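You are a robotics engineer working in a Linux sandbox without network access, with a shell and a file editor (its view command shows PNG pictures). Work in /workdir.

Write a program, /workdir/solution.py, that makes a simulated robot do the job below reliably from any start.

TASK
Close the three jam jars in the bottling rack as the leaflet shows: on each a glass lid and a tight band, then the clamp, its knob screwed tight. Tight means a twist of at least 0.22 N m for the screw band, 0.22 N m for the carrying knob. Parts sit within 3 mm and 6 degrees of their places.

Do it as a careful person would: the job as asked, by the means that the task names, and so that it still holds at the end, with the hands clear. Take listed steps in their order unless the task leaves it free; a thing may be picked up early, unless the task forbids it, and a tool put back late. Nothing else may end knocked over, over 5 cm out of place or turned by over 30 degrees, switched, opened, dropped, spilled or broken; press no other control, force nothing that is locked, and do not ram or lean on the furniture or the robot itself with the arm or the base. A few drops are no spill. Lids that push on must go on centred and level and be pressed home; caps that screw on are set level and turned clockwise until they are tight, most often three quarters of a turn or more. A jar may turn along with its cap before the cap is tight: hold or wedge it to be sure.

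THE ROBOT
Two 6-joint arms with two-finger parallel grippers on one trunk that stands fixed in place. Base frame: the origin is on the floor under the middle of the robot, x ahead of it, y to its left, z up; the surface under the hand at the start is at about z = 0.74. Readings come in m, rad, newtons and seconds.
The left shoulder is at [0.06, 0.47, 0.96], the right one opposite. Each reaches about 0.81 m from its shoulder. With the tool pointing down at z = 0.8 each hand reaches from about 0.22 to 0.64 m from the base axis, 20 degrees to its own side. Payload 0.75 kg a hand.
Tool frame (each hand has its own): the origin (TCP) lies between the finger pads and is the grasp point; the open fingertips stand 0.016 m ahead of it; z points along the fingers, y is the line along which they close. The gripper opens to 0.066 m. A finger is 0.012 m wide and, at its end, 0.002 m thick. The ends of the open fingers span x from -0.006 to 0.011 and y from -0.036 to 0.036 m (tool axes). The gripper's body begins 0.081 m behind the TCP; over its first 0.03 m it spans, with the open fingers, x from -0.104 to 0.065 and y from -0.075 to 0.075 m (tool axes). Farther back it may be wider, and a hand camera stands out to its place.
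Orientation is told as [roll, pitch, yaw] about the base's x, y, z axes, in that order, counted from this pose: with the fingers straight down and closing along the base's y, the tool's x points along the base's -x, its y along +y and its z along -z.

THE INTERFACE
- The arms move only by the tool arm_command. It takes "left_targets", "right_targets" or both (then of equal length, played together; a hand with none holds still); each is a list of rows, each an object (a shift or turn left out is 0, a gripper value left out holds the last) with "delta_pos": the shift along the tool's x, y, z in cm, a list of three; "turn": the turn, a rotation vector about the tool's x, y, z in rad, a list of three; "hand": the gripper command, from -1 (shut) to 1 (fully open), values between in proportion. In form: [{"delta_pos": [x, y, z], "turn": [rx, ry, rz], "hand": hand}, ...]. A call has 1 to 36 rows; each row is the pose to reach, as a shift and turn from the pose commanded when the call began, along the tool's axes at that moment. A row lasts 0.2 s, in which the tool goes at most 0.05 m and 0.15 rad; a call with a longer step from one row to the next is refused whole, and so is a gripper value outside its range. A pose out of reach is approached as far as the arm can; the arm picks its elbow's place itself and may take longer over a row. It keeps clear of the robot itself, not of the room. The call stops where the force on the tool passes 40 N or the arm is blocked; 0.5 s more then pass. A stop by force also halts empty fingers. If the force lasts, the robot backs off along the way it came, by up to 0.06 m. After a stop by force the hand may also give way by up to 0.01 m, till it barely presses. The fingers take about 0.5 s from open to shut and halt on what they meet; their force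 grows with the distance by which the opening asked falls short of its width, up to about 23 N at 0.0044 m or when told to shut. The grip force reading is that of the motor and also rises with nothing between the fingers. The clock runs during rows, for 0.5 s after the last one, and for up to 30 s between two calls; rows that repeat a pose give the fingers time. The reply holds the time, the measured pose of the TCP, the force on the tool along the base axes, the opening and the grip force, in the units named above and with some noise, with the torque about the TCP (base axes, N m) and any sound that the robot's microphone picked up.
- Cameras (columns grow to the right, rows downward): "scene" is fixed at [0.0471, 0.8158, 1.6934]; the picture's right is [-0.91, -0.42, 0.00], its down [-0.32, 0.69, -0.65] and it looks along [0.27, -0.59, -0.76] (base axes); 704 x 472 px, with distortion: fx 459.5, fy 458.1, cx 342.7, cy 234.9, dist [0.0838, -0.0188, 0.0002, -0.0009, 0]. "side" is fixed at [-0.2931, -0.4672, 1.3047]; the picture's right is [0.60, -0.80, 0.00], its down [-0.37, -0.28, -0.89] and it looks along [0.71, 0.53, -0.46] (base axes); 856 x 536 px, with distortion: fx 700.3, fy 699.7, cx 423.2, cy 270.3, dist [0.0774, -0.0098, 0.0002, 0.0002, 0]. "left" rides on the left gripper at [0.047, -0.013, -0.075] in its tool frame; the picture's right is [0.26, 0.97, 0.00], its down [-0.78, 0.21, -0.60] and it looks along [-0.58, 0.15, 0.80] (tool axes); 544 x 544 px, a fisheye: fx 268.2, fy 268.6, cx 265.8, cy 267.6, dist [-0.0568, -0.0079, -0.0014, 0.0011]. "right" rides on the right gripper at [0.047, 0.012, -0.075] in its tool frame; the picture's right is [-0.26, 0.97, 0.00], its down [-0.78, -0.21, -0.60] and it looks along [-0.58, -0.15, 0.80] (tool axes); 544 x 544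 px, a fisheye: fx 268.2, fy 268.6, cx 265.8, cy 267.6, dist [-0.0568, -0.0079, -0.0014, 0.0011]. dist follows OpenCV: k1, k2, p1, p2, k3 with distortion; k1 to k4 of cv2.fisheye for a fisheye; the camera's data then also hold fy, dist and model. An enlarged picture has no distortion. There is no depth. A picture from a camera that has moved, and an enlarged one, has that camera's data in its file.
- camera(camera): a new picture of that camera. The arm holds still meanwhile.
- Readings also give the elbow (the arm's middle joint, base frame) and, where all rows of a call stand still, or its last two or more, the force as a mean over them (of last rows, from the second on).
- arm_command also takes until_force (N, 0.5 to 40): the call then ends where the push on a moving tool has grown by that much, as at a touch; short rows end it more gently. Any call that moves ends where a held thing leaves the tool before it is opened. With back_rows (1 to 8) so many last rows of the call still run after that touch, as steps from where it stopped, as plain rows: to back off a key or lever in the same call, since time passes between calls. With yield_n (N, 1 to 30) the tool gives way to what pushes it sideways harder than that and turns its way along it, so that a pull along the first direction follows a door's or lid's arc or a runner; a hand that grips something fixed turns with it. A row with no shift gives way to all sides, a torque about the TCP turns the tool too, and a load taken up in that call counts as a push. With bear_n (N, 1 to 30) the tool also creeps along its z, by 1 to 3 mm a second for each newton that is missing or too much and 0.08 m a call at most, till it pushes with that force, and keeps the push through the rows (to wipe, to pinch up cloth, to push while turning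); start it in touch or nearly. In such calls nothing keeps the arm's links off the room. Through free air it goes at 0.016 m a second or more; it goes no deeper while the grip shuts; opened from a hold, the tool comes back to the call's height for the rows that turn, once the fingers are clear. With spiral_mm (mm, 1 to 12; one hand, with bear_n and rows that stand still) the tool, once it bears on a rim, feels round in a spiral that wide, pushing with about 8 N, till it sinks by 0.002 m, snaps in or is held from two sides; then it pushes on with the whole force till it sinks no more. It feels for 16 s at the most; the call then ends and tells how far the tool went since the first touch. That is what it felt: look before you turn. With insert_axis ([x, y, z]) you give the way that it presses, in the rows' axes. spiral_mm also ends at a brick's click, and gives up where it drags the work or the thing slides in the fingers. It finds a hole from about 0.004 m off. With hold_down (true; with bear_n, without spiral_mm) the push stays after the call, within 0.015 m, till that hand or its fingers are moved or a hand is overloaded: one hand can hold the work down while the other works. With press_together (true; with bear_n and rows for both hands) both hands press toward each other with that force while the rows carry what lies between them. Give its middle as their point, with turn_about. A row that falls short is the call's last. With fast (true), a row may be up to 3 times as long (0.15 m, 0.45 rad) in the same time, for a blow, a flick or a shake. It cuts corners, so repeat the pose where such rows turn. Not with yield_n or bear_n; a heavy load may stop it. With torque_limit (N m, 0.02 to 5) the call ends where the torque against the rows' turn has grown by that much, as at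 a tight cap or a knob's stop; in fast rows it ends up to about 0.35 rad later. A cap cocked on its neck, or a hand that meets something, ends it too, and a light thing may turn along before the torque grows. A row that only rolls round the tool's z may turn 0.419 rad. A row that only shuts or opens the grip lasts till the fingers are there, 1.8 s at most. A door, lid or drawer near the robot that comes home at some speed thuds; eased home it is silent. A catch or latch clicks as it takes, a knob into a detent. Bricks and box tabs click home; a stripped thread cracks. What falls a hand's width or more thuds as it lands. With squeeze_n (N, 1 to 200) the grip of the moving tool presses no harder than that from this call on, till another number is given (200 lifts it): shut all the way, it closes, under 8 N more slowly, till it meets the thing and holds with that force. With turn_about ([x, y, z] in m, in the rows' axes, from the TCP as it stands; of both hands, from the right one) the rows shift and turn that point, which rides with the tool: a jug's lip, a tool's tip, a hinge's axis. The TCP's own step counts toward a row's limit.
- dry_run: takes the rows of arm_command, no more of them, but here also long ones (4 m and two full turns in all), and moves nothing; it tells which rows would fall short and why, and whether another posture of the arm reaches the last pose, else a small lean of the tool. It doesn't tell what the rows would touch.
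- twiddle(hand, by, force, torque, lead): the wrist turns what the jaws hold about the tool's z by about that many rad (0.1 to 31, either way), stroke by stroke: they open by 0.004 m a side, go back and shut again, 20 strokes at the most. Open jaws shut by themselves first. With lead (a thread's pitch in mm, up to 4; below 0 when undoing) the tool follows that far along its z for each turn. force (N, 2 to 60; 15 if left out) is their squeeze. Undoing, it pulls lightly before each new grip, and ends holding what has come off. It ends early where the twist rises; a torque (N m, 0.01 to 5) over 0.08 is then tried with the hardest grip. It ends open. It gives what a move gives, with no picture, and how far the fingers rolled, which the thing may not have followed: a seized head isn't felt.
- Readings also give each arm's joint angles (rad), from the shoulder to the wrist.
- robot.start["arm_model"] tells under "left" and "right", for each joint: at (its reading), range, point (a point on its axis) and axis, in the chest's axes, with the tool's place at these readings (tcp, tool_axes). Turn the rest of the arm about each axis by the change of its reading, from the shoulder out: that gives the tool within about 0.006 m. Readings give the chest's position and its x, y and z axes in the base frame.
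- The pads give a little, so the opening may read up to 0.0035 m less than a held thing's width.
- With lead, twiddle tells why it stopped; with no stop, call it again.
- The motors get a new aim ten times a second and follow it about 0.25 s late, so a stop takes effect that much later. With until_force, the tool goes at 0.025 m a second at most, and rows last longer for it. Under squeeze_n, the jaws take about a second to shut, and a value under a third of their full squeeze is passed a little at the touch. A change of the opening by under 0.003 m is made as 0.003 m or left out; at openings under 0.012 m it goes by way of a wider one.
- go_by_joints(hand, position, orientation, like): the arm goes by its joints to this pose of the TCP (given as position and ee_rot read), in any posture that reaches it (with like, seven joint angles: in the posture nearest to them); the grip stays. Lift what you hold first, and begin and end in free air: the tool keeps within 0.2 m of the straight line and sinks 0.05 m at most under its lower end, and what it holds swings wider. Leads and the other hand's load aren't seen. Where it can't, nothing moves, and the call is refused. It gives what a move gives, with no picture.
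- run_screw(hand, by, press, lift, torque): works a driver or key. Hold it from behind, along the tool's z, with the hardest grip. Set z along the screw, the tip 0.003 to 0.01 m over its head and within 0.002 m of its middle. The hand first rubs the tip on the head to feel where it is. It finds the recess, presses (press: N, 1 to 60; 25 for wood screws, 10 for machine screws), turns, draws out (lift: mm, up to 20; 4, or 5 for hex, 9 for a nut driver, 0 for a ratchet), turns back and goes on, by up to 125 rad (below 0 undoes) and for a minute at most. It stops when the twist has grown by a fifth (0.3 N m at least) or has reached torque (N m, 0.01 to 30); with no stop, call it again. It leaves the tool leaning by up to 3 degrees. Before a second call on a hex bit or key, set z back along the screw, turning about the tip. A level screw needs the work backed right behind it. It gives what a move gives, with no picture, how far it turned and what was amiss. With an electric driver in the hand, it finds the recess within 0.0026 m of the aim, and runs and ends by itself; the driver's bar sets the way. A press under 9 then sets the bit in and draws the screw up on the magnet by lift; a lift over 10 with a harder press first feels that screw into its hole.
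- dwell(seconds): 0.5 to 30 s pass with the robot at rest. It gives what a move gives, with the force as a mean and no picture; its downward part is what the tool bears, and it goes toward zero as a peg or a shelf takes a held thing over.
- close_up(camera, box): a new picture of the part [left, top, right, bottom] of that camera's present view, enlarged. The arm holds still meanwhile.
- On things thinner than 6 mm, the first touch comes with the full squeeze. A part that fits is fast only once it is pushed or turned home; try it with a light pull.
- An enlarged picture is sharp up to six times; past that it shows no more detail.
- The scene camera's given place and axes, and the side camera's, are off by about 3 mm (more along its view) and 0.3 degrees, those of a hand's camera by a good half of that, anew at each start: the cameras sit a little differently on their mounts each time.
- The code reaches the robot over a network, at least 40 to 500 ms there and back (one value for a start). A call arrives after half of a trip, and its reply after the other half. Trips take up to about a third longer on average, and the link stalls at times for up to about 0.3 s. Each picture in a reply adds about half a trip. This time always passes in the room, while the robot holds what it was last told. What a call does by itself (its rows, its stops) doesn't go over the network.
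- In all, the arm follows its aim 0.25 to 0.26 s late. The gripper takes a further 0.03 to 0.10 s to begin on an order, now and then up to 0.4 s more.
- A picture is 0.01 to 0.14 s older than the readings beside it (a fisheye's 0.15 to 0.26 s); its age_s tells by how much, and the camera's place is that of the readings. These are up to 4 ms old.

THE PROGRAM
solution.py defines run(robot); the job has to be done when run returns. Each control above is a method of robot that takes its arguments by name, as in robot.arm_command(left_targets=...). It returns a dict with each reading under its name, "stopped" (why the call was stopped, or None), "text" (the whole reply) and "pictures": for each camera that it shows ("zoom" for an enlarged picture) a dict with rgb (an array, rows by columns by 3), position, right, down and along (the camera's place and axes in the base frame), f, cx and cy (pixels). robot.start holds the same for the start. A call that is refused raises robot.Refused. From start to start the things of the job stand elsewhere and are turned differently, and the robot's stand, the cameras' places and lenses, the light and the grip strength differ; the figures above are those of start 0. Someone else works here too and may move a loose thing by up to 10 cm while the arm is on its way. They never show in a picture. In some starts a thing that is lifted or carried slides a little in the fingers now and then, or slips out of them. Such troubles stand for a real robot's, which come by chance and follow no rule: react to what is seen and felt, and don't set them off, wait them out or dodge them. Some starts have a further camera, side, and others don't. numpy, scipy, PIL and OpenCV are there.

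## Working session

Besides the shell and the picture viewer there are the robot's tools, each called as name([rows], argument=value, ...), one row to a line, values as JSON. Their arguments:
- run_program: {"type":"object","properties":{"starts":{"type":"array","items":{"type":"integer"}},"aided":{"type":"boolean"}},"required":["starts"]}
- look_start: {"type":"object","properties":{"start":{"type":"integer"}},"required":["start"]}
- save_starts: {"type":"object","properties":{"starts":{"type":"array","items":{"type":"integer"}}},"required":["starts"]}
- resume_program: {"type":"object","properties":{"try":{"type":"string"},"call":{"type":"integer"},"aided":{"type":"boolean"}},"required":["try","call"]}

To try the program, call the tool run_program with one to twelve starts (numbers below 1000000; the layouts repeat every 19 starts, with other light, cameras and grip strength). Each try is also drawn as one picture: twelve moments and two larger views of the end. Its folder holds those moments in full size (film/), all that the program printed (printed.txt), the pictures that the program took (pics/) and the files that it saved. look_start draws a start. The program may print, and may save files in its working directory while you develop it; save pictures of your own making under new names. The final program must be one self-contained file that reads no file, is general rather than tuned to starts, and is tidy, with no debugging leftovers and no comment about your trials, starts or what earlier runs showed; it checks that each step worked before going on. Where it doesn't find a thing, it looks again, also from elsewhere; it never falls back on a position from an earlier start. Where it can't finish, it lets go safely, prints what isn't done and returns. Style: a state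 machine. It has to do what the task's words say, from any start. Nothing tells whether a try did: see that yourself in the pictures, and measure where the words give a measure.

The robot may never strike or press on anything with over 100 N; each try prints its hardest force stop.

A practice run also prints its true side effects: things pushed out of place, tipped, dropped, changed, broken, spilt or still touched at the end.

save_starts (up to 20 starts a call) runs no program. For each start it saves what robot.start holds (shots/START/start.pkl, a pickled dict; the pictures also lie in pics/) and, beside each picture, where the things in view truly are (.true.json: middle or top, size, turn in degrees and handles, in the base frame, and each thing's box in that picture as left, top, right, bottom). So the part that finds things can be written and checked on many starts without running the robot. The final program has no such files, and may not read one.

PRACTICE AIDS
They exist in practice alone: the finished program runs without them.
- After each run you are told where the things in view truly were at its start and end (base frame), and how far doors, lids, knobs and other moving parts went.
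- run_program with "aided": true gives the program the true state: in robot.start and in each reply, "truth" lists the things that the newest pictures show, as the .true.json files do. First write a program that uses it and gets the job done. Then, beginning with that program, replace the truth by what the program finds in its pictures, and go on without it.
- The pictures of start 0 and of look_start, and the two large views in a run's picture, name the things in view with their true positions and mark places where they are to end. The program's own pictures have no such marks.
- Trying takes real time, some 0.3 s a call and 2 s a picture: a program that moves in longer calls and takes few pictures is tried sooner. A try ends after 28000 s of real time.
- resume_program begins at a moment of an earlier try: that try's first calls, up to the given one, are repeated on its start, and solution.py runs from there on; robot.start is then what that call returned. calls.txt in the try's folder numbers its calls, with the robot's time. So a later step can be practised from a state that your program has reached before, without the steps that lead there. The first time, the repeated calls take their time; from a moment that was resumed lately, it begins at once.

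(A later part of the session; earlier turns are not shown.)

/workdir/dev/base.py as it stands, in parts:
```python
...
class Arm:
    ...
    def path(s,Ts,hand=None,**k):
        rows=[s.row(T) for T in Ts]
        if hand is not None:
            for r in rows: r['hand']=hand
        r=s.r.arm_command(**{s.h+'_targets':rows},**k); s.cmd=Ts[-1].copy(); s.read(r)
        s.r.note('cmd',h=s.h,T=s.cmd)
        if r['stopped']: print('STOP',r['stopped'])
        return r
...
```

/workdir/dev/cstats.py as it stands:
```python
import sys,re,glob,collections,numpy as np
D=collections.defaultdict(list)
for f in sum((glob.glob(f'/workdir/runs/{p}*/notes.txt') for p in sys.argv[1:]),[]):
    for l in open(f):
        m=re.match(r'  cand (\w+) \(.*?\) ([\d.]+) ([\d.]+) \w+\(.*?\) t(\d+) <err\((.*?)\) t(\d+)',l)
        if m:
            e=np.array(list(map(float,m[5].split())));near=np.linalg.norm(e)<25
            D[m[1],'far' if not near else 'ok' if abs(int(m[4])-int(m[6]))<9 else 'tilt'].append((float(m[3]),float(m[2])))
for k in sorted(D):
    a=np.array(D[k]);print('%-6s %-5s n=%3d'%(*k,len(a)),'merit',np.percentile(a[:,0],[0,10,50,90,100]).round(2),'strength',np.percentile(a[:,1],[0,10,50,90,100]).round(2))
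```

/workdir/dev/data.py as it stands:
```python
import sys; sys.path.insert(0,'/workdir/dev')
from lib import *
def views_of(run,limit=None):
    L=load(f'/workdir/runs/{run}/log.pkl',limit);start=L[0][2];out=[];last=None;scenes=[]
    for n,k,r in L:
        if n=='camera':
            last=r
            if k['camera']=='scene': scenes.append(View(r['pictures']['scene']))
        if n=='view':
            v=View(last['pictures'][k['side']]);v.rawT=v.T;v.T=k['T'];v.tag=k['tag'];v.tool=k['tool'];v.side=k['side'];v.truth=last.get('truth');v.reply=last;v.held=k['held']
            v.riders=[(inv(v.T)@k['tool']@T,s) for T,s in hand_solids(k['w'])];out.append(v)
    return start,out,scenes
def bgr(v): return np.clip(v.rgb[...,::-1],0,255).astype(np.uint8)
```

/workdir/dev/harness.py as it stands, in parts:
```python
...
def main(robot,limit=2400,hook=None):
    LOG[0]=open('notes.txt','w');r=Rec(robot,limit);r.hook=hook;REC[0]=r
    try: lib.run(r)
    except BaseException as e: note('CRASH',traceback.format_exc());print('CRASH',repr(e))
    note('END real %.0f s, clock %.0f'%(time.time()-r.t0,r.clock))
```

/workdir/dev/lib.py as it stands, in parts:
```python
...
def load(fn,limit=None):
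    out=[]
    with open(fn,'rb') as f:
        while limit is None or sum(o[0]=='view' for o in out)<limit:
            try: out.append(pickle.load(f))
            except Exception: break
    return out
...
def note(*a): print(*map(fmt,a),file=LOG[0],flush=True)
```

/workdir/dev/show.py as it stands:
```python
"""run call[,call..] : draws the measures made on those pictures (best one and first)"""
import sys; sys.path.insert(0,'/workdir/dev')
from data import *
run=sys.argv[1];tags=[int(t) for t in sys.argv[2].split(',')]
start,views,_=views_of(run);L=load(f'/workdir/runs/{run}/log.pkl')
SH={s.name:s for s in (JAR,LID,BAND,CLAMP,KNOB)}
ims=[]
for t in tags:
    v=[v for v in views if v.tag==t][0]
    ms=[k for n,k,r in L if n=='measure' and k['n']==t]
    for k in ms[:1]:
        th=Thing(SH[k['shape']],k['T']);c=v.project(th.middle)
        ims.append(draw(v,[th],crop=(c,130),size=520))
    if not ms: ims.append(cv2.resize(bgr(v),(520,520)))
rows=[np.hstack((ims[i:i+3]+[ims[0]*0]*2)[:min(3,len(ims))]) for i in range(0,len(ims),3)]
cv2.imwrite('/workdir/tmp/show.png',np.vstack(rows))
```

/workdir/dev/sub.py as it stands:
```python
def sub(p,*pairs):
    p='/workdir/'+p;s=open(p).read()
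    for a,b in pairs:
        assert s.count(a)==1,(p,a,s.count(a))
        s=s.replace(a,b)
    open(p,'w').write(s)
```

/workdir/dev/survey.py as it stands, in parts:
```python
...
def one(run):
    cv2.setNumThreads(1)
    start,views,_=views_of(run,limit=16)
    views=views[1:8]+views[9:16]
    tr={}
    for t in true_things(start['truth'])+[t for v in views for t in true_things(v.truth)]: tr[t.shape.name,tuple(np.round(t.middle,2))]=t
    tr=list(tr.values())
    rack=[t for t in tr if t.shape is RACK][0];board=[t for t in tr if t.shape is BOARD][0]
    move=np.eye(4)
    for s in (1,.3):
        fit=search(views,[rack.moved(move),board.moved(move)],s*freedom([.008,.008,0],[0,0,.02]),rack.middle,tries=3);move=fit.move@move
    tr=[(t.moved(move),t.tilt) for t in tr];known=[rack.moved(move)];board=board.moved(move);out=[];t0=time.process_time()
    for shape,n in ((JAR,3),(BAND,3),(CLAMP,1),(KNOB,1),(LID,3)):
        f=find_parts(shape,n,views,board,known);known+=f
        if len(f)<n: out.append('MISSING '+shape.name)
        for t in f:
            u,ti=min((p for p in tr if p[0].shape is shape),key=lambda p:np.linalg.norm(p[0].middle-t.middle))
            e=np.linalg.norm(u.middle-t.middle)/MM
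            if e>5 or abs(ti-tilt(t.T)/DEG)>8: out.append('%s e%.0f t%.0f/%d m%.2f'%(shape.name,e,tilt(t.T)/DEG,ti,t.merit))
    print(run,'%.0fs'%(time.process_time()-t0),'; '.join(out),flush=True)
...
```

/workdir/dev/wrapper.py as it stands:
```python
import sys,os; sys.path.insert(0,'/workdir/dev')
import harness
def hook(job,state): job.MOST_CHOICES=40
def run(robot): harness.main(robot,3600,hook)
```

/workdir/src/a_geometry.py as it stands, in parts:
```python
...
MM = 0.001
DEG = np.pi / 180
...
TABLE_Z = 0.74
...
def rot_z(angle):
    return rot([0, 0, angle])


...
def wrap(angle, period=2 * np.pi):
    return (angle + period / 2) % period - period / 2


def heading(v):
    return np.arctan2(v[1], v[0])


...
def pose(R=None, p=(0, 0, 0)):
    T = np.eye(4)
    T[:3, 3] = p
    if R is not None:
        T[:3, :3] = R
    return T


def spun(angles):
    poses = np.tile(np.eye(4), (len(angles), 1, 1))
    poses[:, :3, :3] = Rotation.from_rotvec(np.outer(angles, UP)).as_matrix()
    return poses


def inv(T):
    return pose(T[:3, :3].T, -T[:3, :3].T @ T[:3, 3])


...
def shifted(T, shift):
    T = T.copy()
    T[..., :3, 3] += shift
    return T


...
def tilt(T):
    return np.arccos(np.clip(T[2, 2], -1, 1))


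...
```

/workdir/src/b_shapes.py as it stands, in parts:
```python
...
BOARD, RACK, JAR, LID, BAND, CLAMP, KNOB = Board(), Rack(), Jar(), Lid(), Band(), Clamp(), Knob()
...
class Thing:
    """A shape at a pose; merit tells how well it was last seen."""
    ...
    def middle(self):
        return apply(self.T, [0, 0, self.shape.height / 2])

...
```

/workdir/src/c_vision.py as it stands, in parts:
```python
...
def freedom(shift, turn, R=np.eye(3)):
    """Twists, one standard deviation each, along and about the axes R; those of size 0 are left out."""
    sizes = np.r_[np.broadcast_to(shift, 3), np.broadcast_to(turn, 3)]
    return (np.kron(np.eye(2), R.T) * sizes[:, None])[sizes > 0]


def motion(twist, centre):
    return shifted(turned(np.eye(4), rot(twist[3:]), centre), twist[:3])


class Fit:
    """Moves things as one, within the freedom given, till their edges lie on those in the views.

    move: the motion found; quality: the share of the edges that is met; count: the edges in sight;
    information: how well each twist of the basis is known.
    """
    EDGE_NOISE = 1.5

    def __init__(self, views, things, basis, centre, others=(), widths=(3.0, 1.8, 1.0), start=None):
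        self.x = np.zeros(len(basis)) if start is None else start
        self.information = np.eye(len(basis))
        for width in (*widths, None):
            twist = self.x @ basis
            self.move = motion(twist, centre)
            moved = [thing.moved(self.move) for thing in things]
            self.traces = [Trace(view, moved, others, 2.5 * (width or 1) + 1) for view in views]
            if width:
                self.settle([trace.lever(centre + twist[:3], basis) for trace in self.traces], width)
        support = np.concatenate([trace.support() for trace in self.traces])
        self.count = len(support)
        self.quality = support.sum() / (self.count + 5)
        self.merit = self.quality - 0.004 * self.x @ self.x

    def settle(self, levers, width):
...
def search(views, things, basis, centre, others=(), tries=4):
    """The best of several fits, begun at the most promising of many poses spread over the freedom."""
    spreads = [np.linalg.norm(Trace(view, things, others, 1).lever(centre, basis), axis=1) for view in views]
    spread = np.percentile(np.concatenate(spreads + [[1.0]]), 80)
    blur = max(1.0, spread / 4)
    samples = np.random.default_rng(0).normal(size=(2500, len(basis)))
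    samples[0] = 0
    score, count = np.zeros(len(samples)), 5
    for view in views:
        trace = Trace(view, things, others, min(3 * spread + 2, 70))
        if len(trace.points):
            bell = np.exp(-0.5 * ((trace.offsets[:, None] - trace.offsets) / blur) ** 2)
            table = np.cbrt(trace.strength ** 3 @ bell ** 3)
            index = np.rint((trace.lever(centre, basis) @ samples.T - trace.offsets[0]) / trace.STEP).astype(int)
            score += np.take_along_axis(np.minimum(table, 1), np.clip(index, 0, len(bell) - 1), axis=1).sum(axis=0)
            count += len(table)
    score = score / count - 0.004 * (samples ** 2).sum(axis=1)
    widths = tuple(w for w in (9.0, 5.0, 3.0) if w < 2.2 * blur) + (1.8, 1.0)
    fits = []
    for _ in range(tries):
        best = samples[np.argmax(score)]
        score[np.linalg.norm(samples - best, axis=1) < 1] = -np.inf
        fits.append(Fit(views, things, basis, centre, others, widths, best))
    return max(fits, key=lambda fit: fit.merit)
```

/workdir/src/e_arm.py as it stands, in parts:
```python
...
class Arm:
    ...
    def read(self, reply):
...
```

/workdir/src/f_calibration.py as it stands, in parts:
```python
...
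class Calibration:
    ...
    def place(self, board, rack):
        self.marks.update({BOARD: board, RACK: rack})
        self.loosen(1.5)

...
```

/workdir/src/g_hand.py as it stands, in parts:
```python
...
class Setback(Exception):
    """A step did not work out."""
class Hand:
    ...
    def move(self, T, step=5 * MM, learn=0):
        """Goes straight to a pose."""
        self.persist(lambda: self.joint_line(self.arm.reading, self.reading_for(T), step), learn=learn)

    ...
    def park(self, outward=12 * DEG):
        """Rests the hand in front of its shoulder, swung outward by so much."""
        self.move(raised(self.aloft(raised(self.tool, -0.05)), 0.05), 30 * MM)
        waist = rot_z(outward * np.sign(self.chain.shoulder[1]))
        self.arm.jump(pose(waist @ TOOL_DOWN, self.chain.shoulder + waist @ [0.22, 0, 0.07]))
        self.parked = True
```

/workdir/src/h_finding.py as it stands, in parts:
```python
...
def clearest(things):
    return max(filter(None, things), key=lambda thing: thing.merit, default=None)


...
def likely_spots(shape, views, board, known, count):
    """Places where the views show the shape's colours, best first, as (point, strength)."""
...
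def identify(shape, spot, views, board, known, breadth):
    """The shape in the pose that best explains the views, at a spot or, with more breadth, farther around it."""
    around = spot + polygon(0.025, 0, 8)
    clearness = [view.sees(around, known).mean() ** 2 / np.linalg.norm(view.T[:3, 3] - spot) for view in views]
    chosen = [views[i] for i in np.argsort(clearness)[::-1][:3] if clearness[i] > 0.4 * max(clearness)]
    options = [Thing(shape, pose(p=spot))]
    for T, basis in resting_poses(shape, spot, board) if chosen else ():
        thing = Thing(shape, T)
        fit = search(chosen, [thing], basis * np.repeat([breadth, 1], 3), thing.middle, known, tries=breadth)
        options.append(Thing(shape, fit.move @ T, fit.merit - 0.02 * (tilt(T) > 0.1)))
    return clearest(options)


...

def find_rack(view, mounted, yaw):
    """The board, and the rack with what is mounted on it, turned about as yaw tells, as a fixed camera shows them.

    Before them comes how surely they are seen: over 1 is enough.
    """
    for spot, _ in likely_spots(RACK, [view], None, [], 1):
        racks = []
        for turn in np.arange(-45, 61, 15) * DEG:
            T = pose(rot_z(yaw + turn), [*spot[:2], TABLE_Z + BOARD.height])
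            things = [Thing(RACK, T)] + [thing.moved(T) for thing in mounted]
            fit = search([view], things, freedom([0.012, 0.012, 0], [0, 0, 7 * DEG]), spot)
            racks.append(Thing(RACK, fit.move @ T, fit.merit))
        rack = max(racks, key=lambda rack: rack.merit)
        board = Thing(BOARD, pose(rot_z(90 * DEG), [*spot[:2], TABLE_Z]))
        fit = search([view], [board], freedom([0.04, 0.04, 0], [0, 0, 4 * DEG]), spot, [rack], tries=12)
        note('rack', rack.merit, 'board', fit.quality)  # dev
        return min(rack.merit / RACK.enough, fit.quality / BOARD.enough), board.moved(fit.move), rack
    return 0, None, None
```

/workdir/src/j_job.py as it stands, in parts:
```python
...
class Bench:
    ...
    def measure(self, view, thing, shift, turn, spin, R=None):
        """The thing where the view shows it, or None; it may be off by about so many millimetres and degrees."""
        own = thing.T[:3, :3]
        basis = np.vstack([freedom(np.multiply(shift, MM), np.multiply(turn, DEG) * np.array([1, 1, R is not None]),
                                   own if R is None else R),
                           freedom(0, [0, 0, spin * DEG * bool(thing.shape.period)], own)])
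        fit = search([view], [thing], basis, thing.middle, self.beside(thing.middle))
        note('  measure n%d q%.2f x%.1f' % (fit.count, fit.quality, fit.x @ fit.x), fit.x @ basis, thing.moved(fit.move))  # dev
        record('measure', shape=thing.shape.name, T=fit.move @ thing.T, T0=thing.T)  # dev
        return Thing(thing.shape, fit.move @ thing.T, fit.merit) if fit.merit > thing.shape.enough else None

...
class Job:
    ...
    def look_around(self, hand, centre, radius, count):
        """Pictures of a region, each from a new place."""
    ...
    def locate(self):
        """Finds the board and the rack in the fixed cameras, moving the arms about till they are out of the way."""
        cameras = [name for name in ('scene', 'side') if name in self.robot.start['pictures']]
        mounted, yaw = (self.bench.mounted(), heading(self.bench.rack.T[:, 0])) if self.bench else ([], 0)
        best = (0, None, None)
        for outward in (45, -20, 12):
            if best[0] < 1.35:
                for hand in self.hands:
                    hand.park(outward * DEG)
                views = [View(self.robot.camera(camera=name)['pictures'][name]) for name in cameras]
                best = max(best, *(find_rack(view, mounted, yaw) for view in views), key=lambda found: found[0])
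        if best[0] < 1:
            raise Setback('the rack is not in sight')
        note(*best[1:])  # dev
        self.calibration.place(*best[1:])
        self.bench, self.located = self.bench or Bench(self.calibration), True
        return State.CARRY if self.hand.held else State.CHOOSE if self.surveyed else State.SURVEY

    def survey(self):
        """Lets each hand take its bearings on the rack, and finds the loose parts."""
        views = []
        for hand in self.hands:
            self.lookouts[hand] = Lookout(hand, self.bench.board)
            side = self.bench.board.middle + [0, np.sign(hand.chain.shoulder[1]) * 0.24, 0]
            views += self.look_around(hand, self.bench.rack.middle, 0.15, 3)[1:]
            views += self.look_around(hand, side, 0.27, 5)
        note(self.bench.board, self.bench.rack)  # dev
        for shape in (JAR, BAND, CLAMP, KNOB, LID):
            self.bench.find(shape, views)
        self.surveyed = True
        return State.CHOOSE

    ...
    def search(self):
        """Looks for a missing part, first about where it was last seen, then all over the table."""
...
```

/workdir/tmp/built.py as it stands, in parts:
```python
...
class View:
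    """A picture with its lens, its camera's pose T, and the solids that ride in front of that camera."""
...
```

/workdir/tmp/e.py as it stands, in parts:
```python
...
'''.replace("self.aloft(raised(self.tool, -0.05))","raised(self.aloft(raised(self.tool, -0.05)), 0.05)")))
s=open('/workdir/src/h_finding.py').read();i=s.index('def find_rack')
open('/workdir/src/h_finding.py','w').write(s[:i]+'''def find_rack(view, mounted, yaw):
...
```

View /workdir/runs/018_start394/film.png

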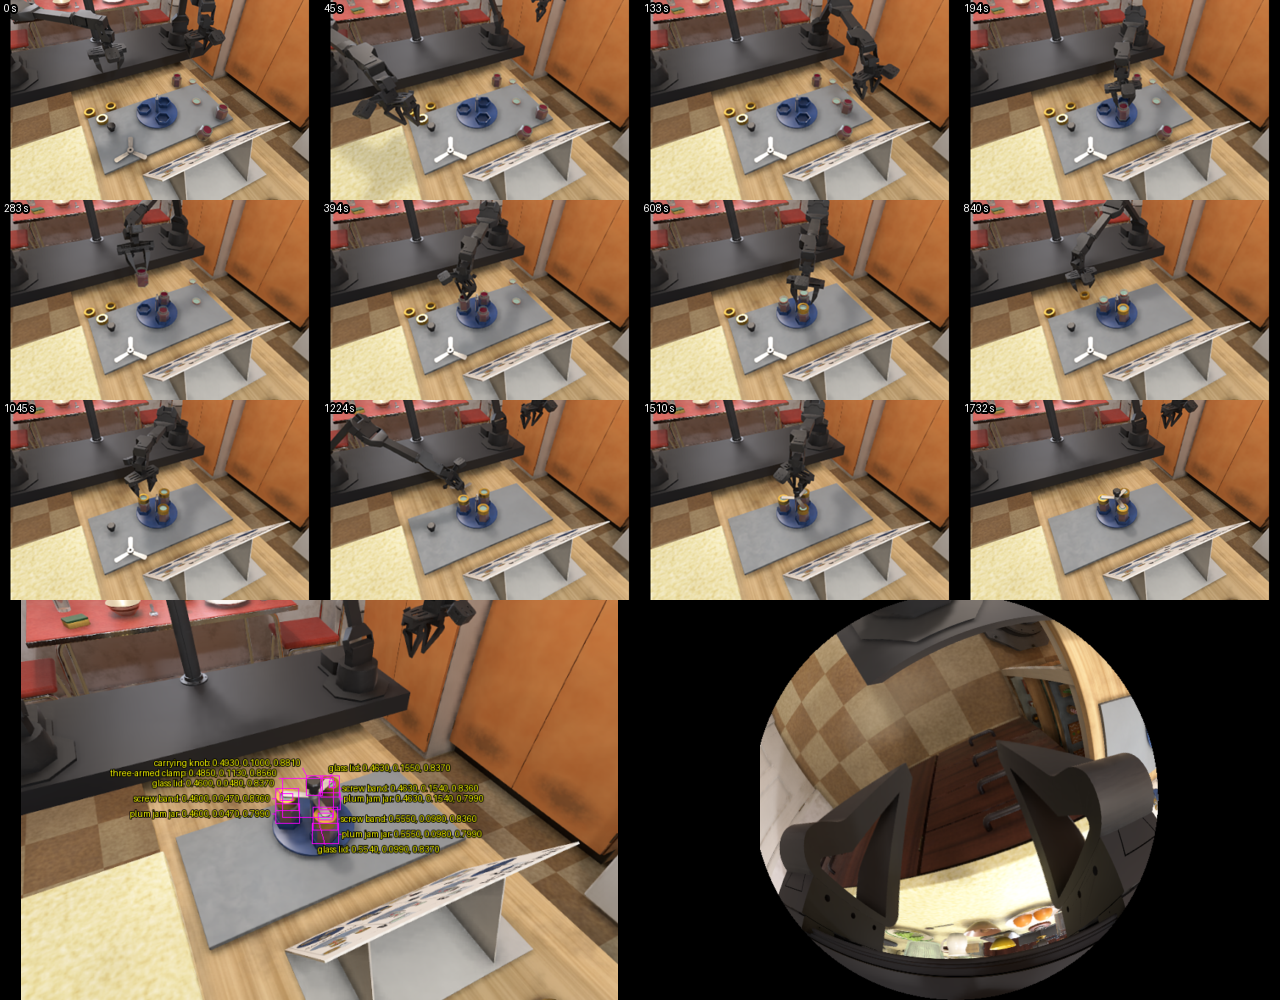

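```bash
cd /workdir && cp solution.py backup/solution_018.py && rm -rf backup/src_017 && cp -r src backup/src_018 && ls runs/018_start394 && du -sh runs/018_start394 && grep -n -i "refus\|no way" runs/018_start392/calls.txt | head; head -c 1500 runs/018_start392/calls.txt
```

```text
calls.txt
film
film.png
pics
printed.txt
solution.py
80M	runs/018_start394
1 1.1 s go_by_joints
2 2.3 s arm_command
3 5.1 s go_by_joints
4 6.1 s go_by_joints
5 7.2 s arm_command
6 10.1 s go_by_joints
7 10.3 s camera
8 10.7 s camera
9 17.1 s arm_command
10 19.3 s go_by_joints
11 20.4 s arm_command
12 22.7 s go_by_joints
13 22.9 s camera
14 23.3 s camera
15 29.6 s arm_command
16 31.2 s go_by_joints
17 32.4 s arm_command
18 33.9 s go_by_joints
19 34.2 s camera
20 34.6 s camera
21 45.2 s arm_command
22 45.4 s camera
23 49.0 s arm_command
24 49.3 s camera
25 53.7 s arm_command
26 54.0 s camera
27 57.3 s arm_command
28 57.6 s camera
29 60.7 s arm_command
30 61.0 s camera
31 65.5 s arm_command
32 65.7 s camera
33 72.7 s arm_command
34 72.9 s camera
35 76.1 s arm_command
36 76.4 s camera
37 78.6 s arm_command
38 80.9 s go_by_joints
39 86.4 s arm_command
40 86.6 s camera
41 90.1 s arm_command
42 90.4 s camera
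43 94.7 s arm_command
44 95.0 s camera
45 98.4 s arm_command
46 98.6 s camera
47 101.9 s arm_command
48 102.2 s camera
49 106.6 s arm_command
50 106.8 s camera
51 111.3 s arm_command
52 111.5 s camera
53 118.6 s arm_command
54 118.8 s camera
55 154.1 s arm_command
56 154.4 s camera
57 156.1 s arm_command
58 157.5 s arm_command
59 159.1 s arm_command
60 160.8 s arm_command
61 162.3 s arm_command
62 162.6 s camera
63 167.7 s arm_command
64 167.9 s camera
65 170.5 s arm_command
66 171.9 s arm_command
67 172.2 s camera
68 174.0 s arm_command
69 175.0 s go_by_joints
70 176.0 s go_by_joints
71 176.9 s go_by_joints
72 177.9 s go_by_joints
73 178.2 s camera
74 
```

```bash
cd /workdir && ls runs/018_start394/pics | head -8; ls shots | wc -l; cat runs/018_start394/pics/$(ls runs/018_start394/pics | grep scene.json | head -2 | tail -1) | head -c 600; cat > dev/loc.py <<'E'
"""find_rack on the fixed cameras' pictures of runs"""
import os
os.environ['OMP_NUM_THREADS']=os.environ['OPENBLAS_NUM_THREADS']='1'
import sys,json; sys.path.insert(0,'/workdir/dev')
from data import *
import lib,io
def pic(f):
    d=json.load(open(f[:-3]+'json'));d['rgb']=cv2.imread(f)[...,::-1];d.setdefault('f',d.get('fx'));return View(d)
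def one(run):
    cv2.setNumThreads(1);out=[]
    for f in sorted(glob.glob(run+'/pics/*_s*.png')):
        if '/000_' in f: continue
        lib.LOG[0]=io.StringIO();m,b,r=find_rack(pic(f),[],0)
        out.append('%s %s'%(f[-9:-4].strip('_')[:2],'none' if not r else '%.2f/%.2f'%(r.merit,float(lib.LOG[0].getvalue().split()[-1]))+('!' if abs(r.middle[0]-.495)>.015 or abs(wrap(heading(r.T[:,0]),120*DEG))>.08 else '')+('?' if np.linalg.norm(b.middle[:2]-r.middle[:2]-[.04,0])>.01 else '')))
    print(os.path.basename(run),' | '.join(out),flush=True)
if __name__=='__main__':
    import multiprocessing as mp
    with mp.Pool(2) as P: P.map(one,sorted(r for p in sys.argv[1:] for r in glob.glob(f'/workdir/runs/{p}*')),1)
E
echo; python3 dev/loc.py 017 018 014
```

```text
000_left.json
000_left.png
000_right.json
000_right.png
000_scene.json
000_scene.png
000_side.json
000_side.png
27
{"position": [1.0721, -0.1887, 1.46], "right": [0.4386, 0.8987, 0.0], "down": [0.6175, -0.3014, -0.7265], "along": [-0.6529, 0.3187, -0.6871], "f": 458.9, "cx": 342.7, "cy": 234.9, "fy": 457.5, "dist": [0.0838, -0.0188, 0.0002, -0.0009, 0], "model": "radial", "age_s": 0.041}
014_start304 sc 0.44/0.46
014_start306 sc 0.12/0.32!? | si none
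014_start309 sc 0.32/0.35
014_start310 sc 0.49/0.55
014_start311 sc 0.47/0.53
014_start313 sc 0.34/0.40
014_start314 sc 0.47/0.51
014_start317 sc 0.14/0.33!? | si 0.45/0.39?
014_start318 sc 0.37/0.50
014_start319 sc 0.49/0.51
014_start321 sc 0.12/0.29!? | si 0.46/0.59
017_start21 sc 0.44/0.48 | si none
014_start322 sc 0.09/0.34!? | si 0.15/0.40!?
017_start26 sc 0.43/0.42 | si 0.34/0.43? | sc 0.15/0.32!? | si 0.39/0.52?
017_start43 sc 0.48/0.52? | si 0.39/0.38?
017_start32 sc 0.36/0.36? | si 0.28/0.21? | sc 0.40/0.44 | si 0.15/0.44!? | sc 0.11/0.29!? | si 0.14/0.34?
018_start380 sc 0.44/0.58 | si 0.44/0.39?
018_start381 sc 0.45/0.54 | si 0.44/0.51
018_start383 sc 0.40/0.47 | si 0.40/0.49?
018_start384 sc 0.47/0.61 | si 0.44/0.44?
018_start386 sc 0.44/0.56 | si 0.39/0.32
018_start389 sc 0.47/0.58 | si 0.41/0.44
018_start390 sc 0.50/0.57 | si 0.14/0.39!?
018_start388 sc 0.43/0.42 | si 0.11/0.23!? | sc 0.43/0.39 | si 0.14/0.44!? | sc 0.44/0.42 | si 0.12/0.38!?
018_start391 sc 0.49/0.58 | si 0.12/0.44!?
018_start394 sc 0.48/0.57 | si 0.46/0.36?
018_start395 sc 0.44/0.54 | si 0.43/0.50
018_start392 sc 0.45/0.42 | si 0.42/0.32? | sc 0.13/0.28!? | si 0.42/0.32? | sc 0.33/0.40 | si 0.42/0.34?
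```

```bash
cd /workdir && sed -i "s/('?' if np.linalg.norm(b.middle\[:2\]-r.middle\[:2\]-\[.04,0\])>.01 else '')/(fmt(b.middle[:2]-r.middle[:2]-[.04,0])+'%.1f'%(wrap(heading(b.T[:,0])-90*DEG,np.pi)\/DEG) if r.merit>.25 else '')/" dev/loc.py && python3 dev/loc.py 017 018 014 | cut -c1-200
```

```text
014_start304 sc 0.44/0.46(0.8 1.7)0.4
014_start306 sc 0.12/0.32! | si none
014_start309 sc 0.32/0.35(-0.9 -7.6)-0.0
014_start310 sc 0.49/0.55(1.0 0.6)0.3
014_start311 sc 0.47/0.53(-0.1 -0.4)-0.1
014_start313 sc 0.34/0.40(-2.3 -9.7)-0.0
014_start314 sc 0.47/0.51(-3.7 0.1)-0.3
014_start318 sc 0.37/0.50(-0.2 -6.9)0.2
014_start317 sc 0.14/0.33! | si 0.45/0.39(-0.3 13.3)-0.2
014_start319 sc 0.49/0.51(0.5 -0.9)-0.1
014_start321 sc 0.12/0.29! | si 0.46/0.59(-0.8 1.4)0.2
014_start322 sc 0.09/0.34! | si 0.15/0.40!
017_start21 sc 0.44/0.48(-0.1 0.7)0.6 | si none
017_start26 sc 0.43/0.42(1.1 -0.6)-0.1 | si 0.34/0.43(-0.9 -11.6)0.0 | sc 0.15/0.32! | si 0.39/0.52(-0.3 -11.8)0.2
017_start43 sc 0.48/0.52(-1.4 10.4)-0.1 | si 0.39/0.38(-1.1 12.1)-0.0
017_start32 sc 0.36/0.36(-0.1 73)-0.2 | si 0.28/0.21(4.5 -40)-0.1 | sc 0.40/0.44(-0.3 -8.4)-0.2 | si 0.15/0.44! | sc 0.11/0.29! | si 0.14/0.34
018_start380 sc 0.44/0.58(-0.1 0.6)0.0 | si 0.44/0.39(-1.3 -21)0.0
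018_start381 sc 0.45/0.54(0.2 -5.8)-0.2 | si 0.44/0.51(-0.6 7.8)0.0
018_start383 sc 0.40/0.47(-0.7 1.0)0.1 | si 0.40/0.49(-0.7 -10.0)-0.2
018_start386 sc 0.44/0.56(1.5 -0.0)-0.1 | si 0.39/0.32(0.1 -0.9)-0.4
018_start384 sc 0.47/0.61(1.0 2.6)-0.1 | si 0.44/0.44(-1.2 -10.6)0.3
018_start389 sc 0.47/0.58(-0.7 -4.9)-0.1 | si 0.41/0.44(-1.4 -1.4)-0.1
018_start390 sc 0.50/0.57(0.2 -0.2)0.5 | si 0.14/0.39!
018_start388 sc 0.43/0.42(-0.8 0.1)-0.0 | si 0.11/0.23! | sc 0.43/0.39(-1.0 0.1)-0.0 | si 0.14/0.44! | sc 0.44/0.42(-0.8 0.1)-0.0 | si 0.12/0.38!
018_start391 sc 0.49/0.58(1.1 -1.5)-0.1 | si 0.12/0.44!
018_start394 sc 0.48/0.57(-3.0 -1.2)-0.0 | si 0.46/0.36(8.9 -17.2)0.1
018_start395 sc 0.44/0.54(0.6 0.1)0.3 | si 0.43/0.50(-0.1 8.8)-0.1
018_start392 sc 0.45/0.42(0.4 -0.4)0.4 | si 0.42/0.32(2.0 -18.7)0.6 | sc 0.13/0.28! | si 0.42/0.32(2.0 -18.7)0.6 | sc 0.33/0.40(1.7 1.5)0.7 | si 0.42/0.34(5.0 41)-0.1
```

```bash
cd /workdir && python3 - <<'E'
import sys; sys.path.insert(0,'/workdir/dev')
from sub import sub
sub('src/c_vision.py',("""    move: the motion found; quality: the share of the edges that is met; count: the edges in sight;
    information: how well each twist of the basis is known.
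""","""    x: the motion found, by twist of the basis; information: how well each is known; count: the edges in sight;
    quality: the share of them that is met; found: the first of the things, moved.
"""),
("""            self.move = motion(twist, centre)
            moved = [thing.moved(self.move) for thing in things]
""","""            moved = [thing.moved(motion(twist, centre)) for thing in things]
"""),
("""        self.merit = self.quality - 0.004 * self.x @ self.x
""","""        self.found = Thing(moved[0].shape, moved[0].T, self.quality - 0.004 * self.x @ self.x)
"""),("key=lambda fit: fit.merit)","key=lambda fit: fit.found.merit)"))
s=open('src/h_finding.py').read()
s=s[:s.index('def find_rack')]+'''def slide_board(views, board, rack):
    """The board, moved along its length to where the views show its ends."""
    guesses = [board.moved(pose(p=board.T[:3, 0] * shift)) for shift in np.arange(-90, 91, 6) * MM]
    basis = freedom([3 * MM, 3 * MM, 0], [0, 0, 0.4 * DEG])
    return clearest(Fit(views, [guess], basis, guess.middle, [rack]).found for guess in guesses)


def find_rack(view, mounted, yaw):
    """Yields the board and the rack, turned about as yaw tells, if a fixed camera shows it with what is mounted on it."""
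    for spot, _ in likely_spots(RACK, [view], None, [], 1):
        poses = shifted(spun(yaw + np.arange(-45, 61, 15) * DEG), [*spot[:2], TABLE_Z + BOARD.height])
        groups = [[Thing(RACK, T)] + [thing.moved(T) for thing in mounted] for T in poses]
        rack = clearest(search([view], things, freedom([0.012, 0.012, 0], [0, 0, 7 * DEG]), spot).found for things in groups)
        note('rack', rack.merit)  # dev
        if rack.merit > RACK.enough:
            board = Thing(BOARD, pose(rot_z(90 * DEG), [*spot[:2], TABLE_Z]))
            board = search([view], [board], freedom([0.04, 0.04, 0], [0, 0, 4 * DEG]), spot, [rack], tries=12).found
            yield slide_board([view], board, rack), rack
'''
open('src/h_finding.py','w').write(s)
sub('src/h_finding.py',("""        fit = search(chosen, [thing], basis * np.repeat([breadth, 1], 3), thing.middle, known, tries=breadth)
        options.append(Thing(shape, fit.move @ T, fit.merit - 0.02 * (tilt(T) > 0.1)))
""","""        options.append(search(chosen, [thing], basis * np.repeat([breadth, 1], 3), thing.middle, known, breadth).found)
        options[-1].merit -= 0.02 * (tilt(T) > 0.1)
"""))
sub('src/j_job.py',("fit.x @ basis, thing.moved(fit.move))  # dev","fit.x @ basis, fit.found)  # dev"),("T=fit.move @ thing.T, T0","T=fit.found.T, T0"),
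("        return Thing(thing.shape, fit.move @ thing.T, fit.merit) if fit.merit > thing.shape.enough else None","        return fit.found if fit.found.merit > thing.shape.enough else None"),
("""        best = (0, None, None)
        for outward in (45, -20, 12):
            if best[0] < 1.35:
                for hand in self.hands:
                    hand.park(outward * DEG)
                views = [View(self.robot.camera(camera=name)['pictures'][name]) for name in cameras]
                best = max(best, *(find_rack(view, mounted, yaw) for view in views), key=lambda found: found[0])
        if best[0] < 1:
            raise Setback('the rack is not in sight')
        note(*best[1:])  # dev
        self.calibration.place(*best[1:])
""","""        finds = []
        for outward in (45, -20, 12):
            if not any(rack.merit > 1.3 * RACK.enough for _, rack in finds):
                for hand in self.hands:
                    hand.park(outward * DEG)
                for name in cameras:
                    finds += find_rack(View(self.robot.camera(camera=name)['pictures'][name]), mounted, yaw)
        if not finds:
            raise Setback('the rack is not in sight')
        self.calibration.place(*max(finds, key=lambda find: sum(thing.merit for thing in find)))
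        note(*self.calibration.marks.values())  # dev
"""),
("""        note(self.bench.board, self.bench.rack)  # dev
""",""),
("""            views += self.look_around(hand, side, 0.27, 5)
""","""            views += self.look_around(hand, side, 0.27, 5)
            self.bench.board.T = slide_board(views, self.bench.board, self.bench.rack).T
            note(self.bench.board, self.bench.rack)  # dev
"""))
sub('dev/loc.py',("lib.LOG[0]=io.StringIO();m,b,r=find_rack(pic(f),[],0)","lib.LOG[0]=io.StringIO();b,r=next(find_rack(pic(f),[],0),(None,None))"),("float(lib.LOG[0].getvalue().split()[-1])","b.merit"))
sub('dev/survey.py',("move=fit.move@move","move=fit.found.T@inv(rack.T)"))
E
grep -n "\.move\b" src/*.py | grep -v "hand.move\|self.move(" ; grep -n "fit.merit" src/*.py; python3 dev/loc.py 017 018 | cut -c1-200
```

```text
017_start21 sc 0.44/0.48(-0.1 0.7)0.6 | si none
017_start26 sc 0.43/0.42(1.1 -0.6)-0.1 | si 0.34/0.43(-0.9 -11.6)0.0 | sc none | si 0.39/0.52(-0.4 -11.8)0.1
017_start43 sc 0.48/0.52(-1.4 10.4)-0.1 | si 0.39/0.38(-1.1 -0.5)0.0
017_start32 sc 0.36/0.36(-0.1 73)-0.2 | si 0.28/0.21(4.7 -2.9)-0.2 | sc 0.40/0.44(-0.2 -8.4)-0.2 | si none | sc none | si none
018_start380 sc 0.44/0.57(-0.1 0.6)0.0 | si 0.44/0.45(-1.3 -0.8)0.1
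018_start381 sc 0.45/0.55(0.3 0.1)-0.2 | si 0.44/0.51(-0.6 -2.2)0.0
018_start383 sc 0.40/0.48(-0.7 5.4)0.1 | si 0.40/0.49(-0.7 -10.0)-0.2
018_start384 sc 0.47/0.60(1.0 2.6)-0.1 | si 0.44/0.43(-1.2 -10.6)0.3
018_start386 sc 0.44/0.55(1.6 -0.1)-0.1 | si 0.39/0.32(0.1 -0.9)-0.4
018_start389 sc 0.47/0.60(-0.7 1.6)-0.1 | si 0.41/0.44(-1.4 -1.4)-0.1
018_start388 sc 0.43/0.42(-0.8 -0.0)-0.0 | si none | sc 0.43/0.39(-1.0 -5.4)-0.0 | si none | sc 0.44/0.42(-0.8 -5.4)-0.0 | si none
018_start390 sc 0.50/0.57(0.2 -0.3)0.5 | si none
018_start391 sc 0.49/0.58(1.1 -1.5)-0.1 | si none
018_start394 sc 0.48/0.57(-3.0 -1.2)-0.0 | si 0.46/0.37(8.9 -0.8)0.1
018_start395 sc 0.44/0.54(0.6 0.1)0.3 | si 0.43/0.51(-0.1 -1.3)-0.2
018_start392 sc 0.45/0.42(0.4 -0.3)0.4 | si 0.42/0.32(1.9 -18.7)0.6 | sc none | si 0.42/0.32(1.9 -18.7)0.6 | sc 0.33/0.40(1.7 1.5)0.7 | si 0.42/0.34(5.0 41)-0.1
```

```bash
cd /workdir && cat > solution.py <<'E'
import sys,os; sys.path.insert(0,'/workdir/dev')
import harness
def hook(job,state):
    job.MOST_CHOICES=40
    if state.name=='SURVEY' and not hasattr(job,'once'):
        job.once=1;k=int(abs(job.robot.start['left_position'][0])*1e4)%4
        job.bench.board.T[1,3]+=[0.012,-0.02,0.04,-0.06][k];harness.note('board shifted',job.bench.board)
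def run(robot): harness.main(robot,5000,hook)
E
```

```text
(no output)
```

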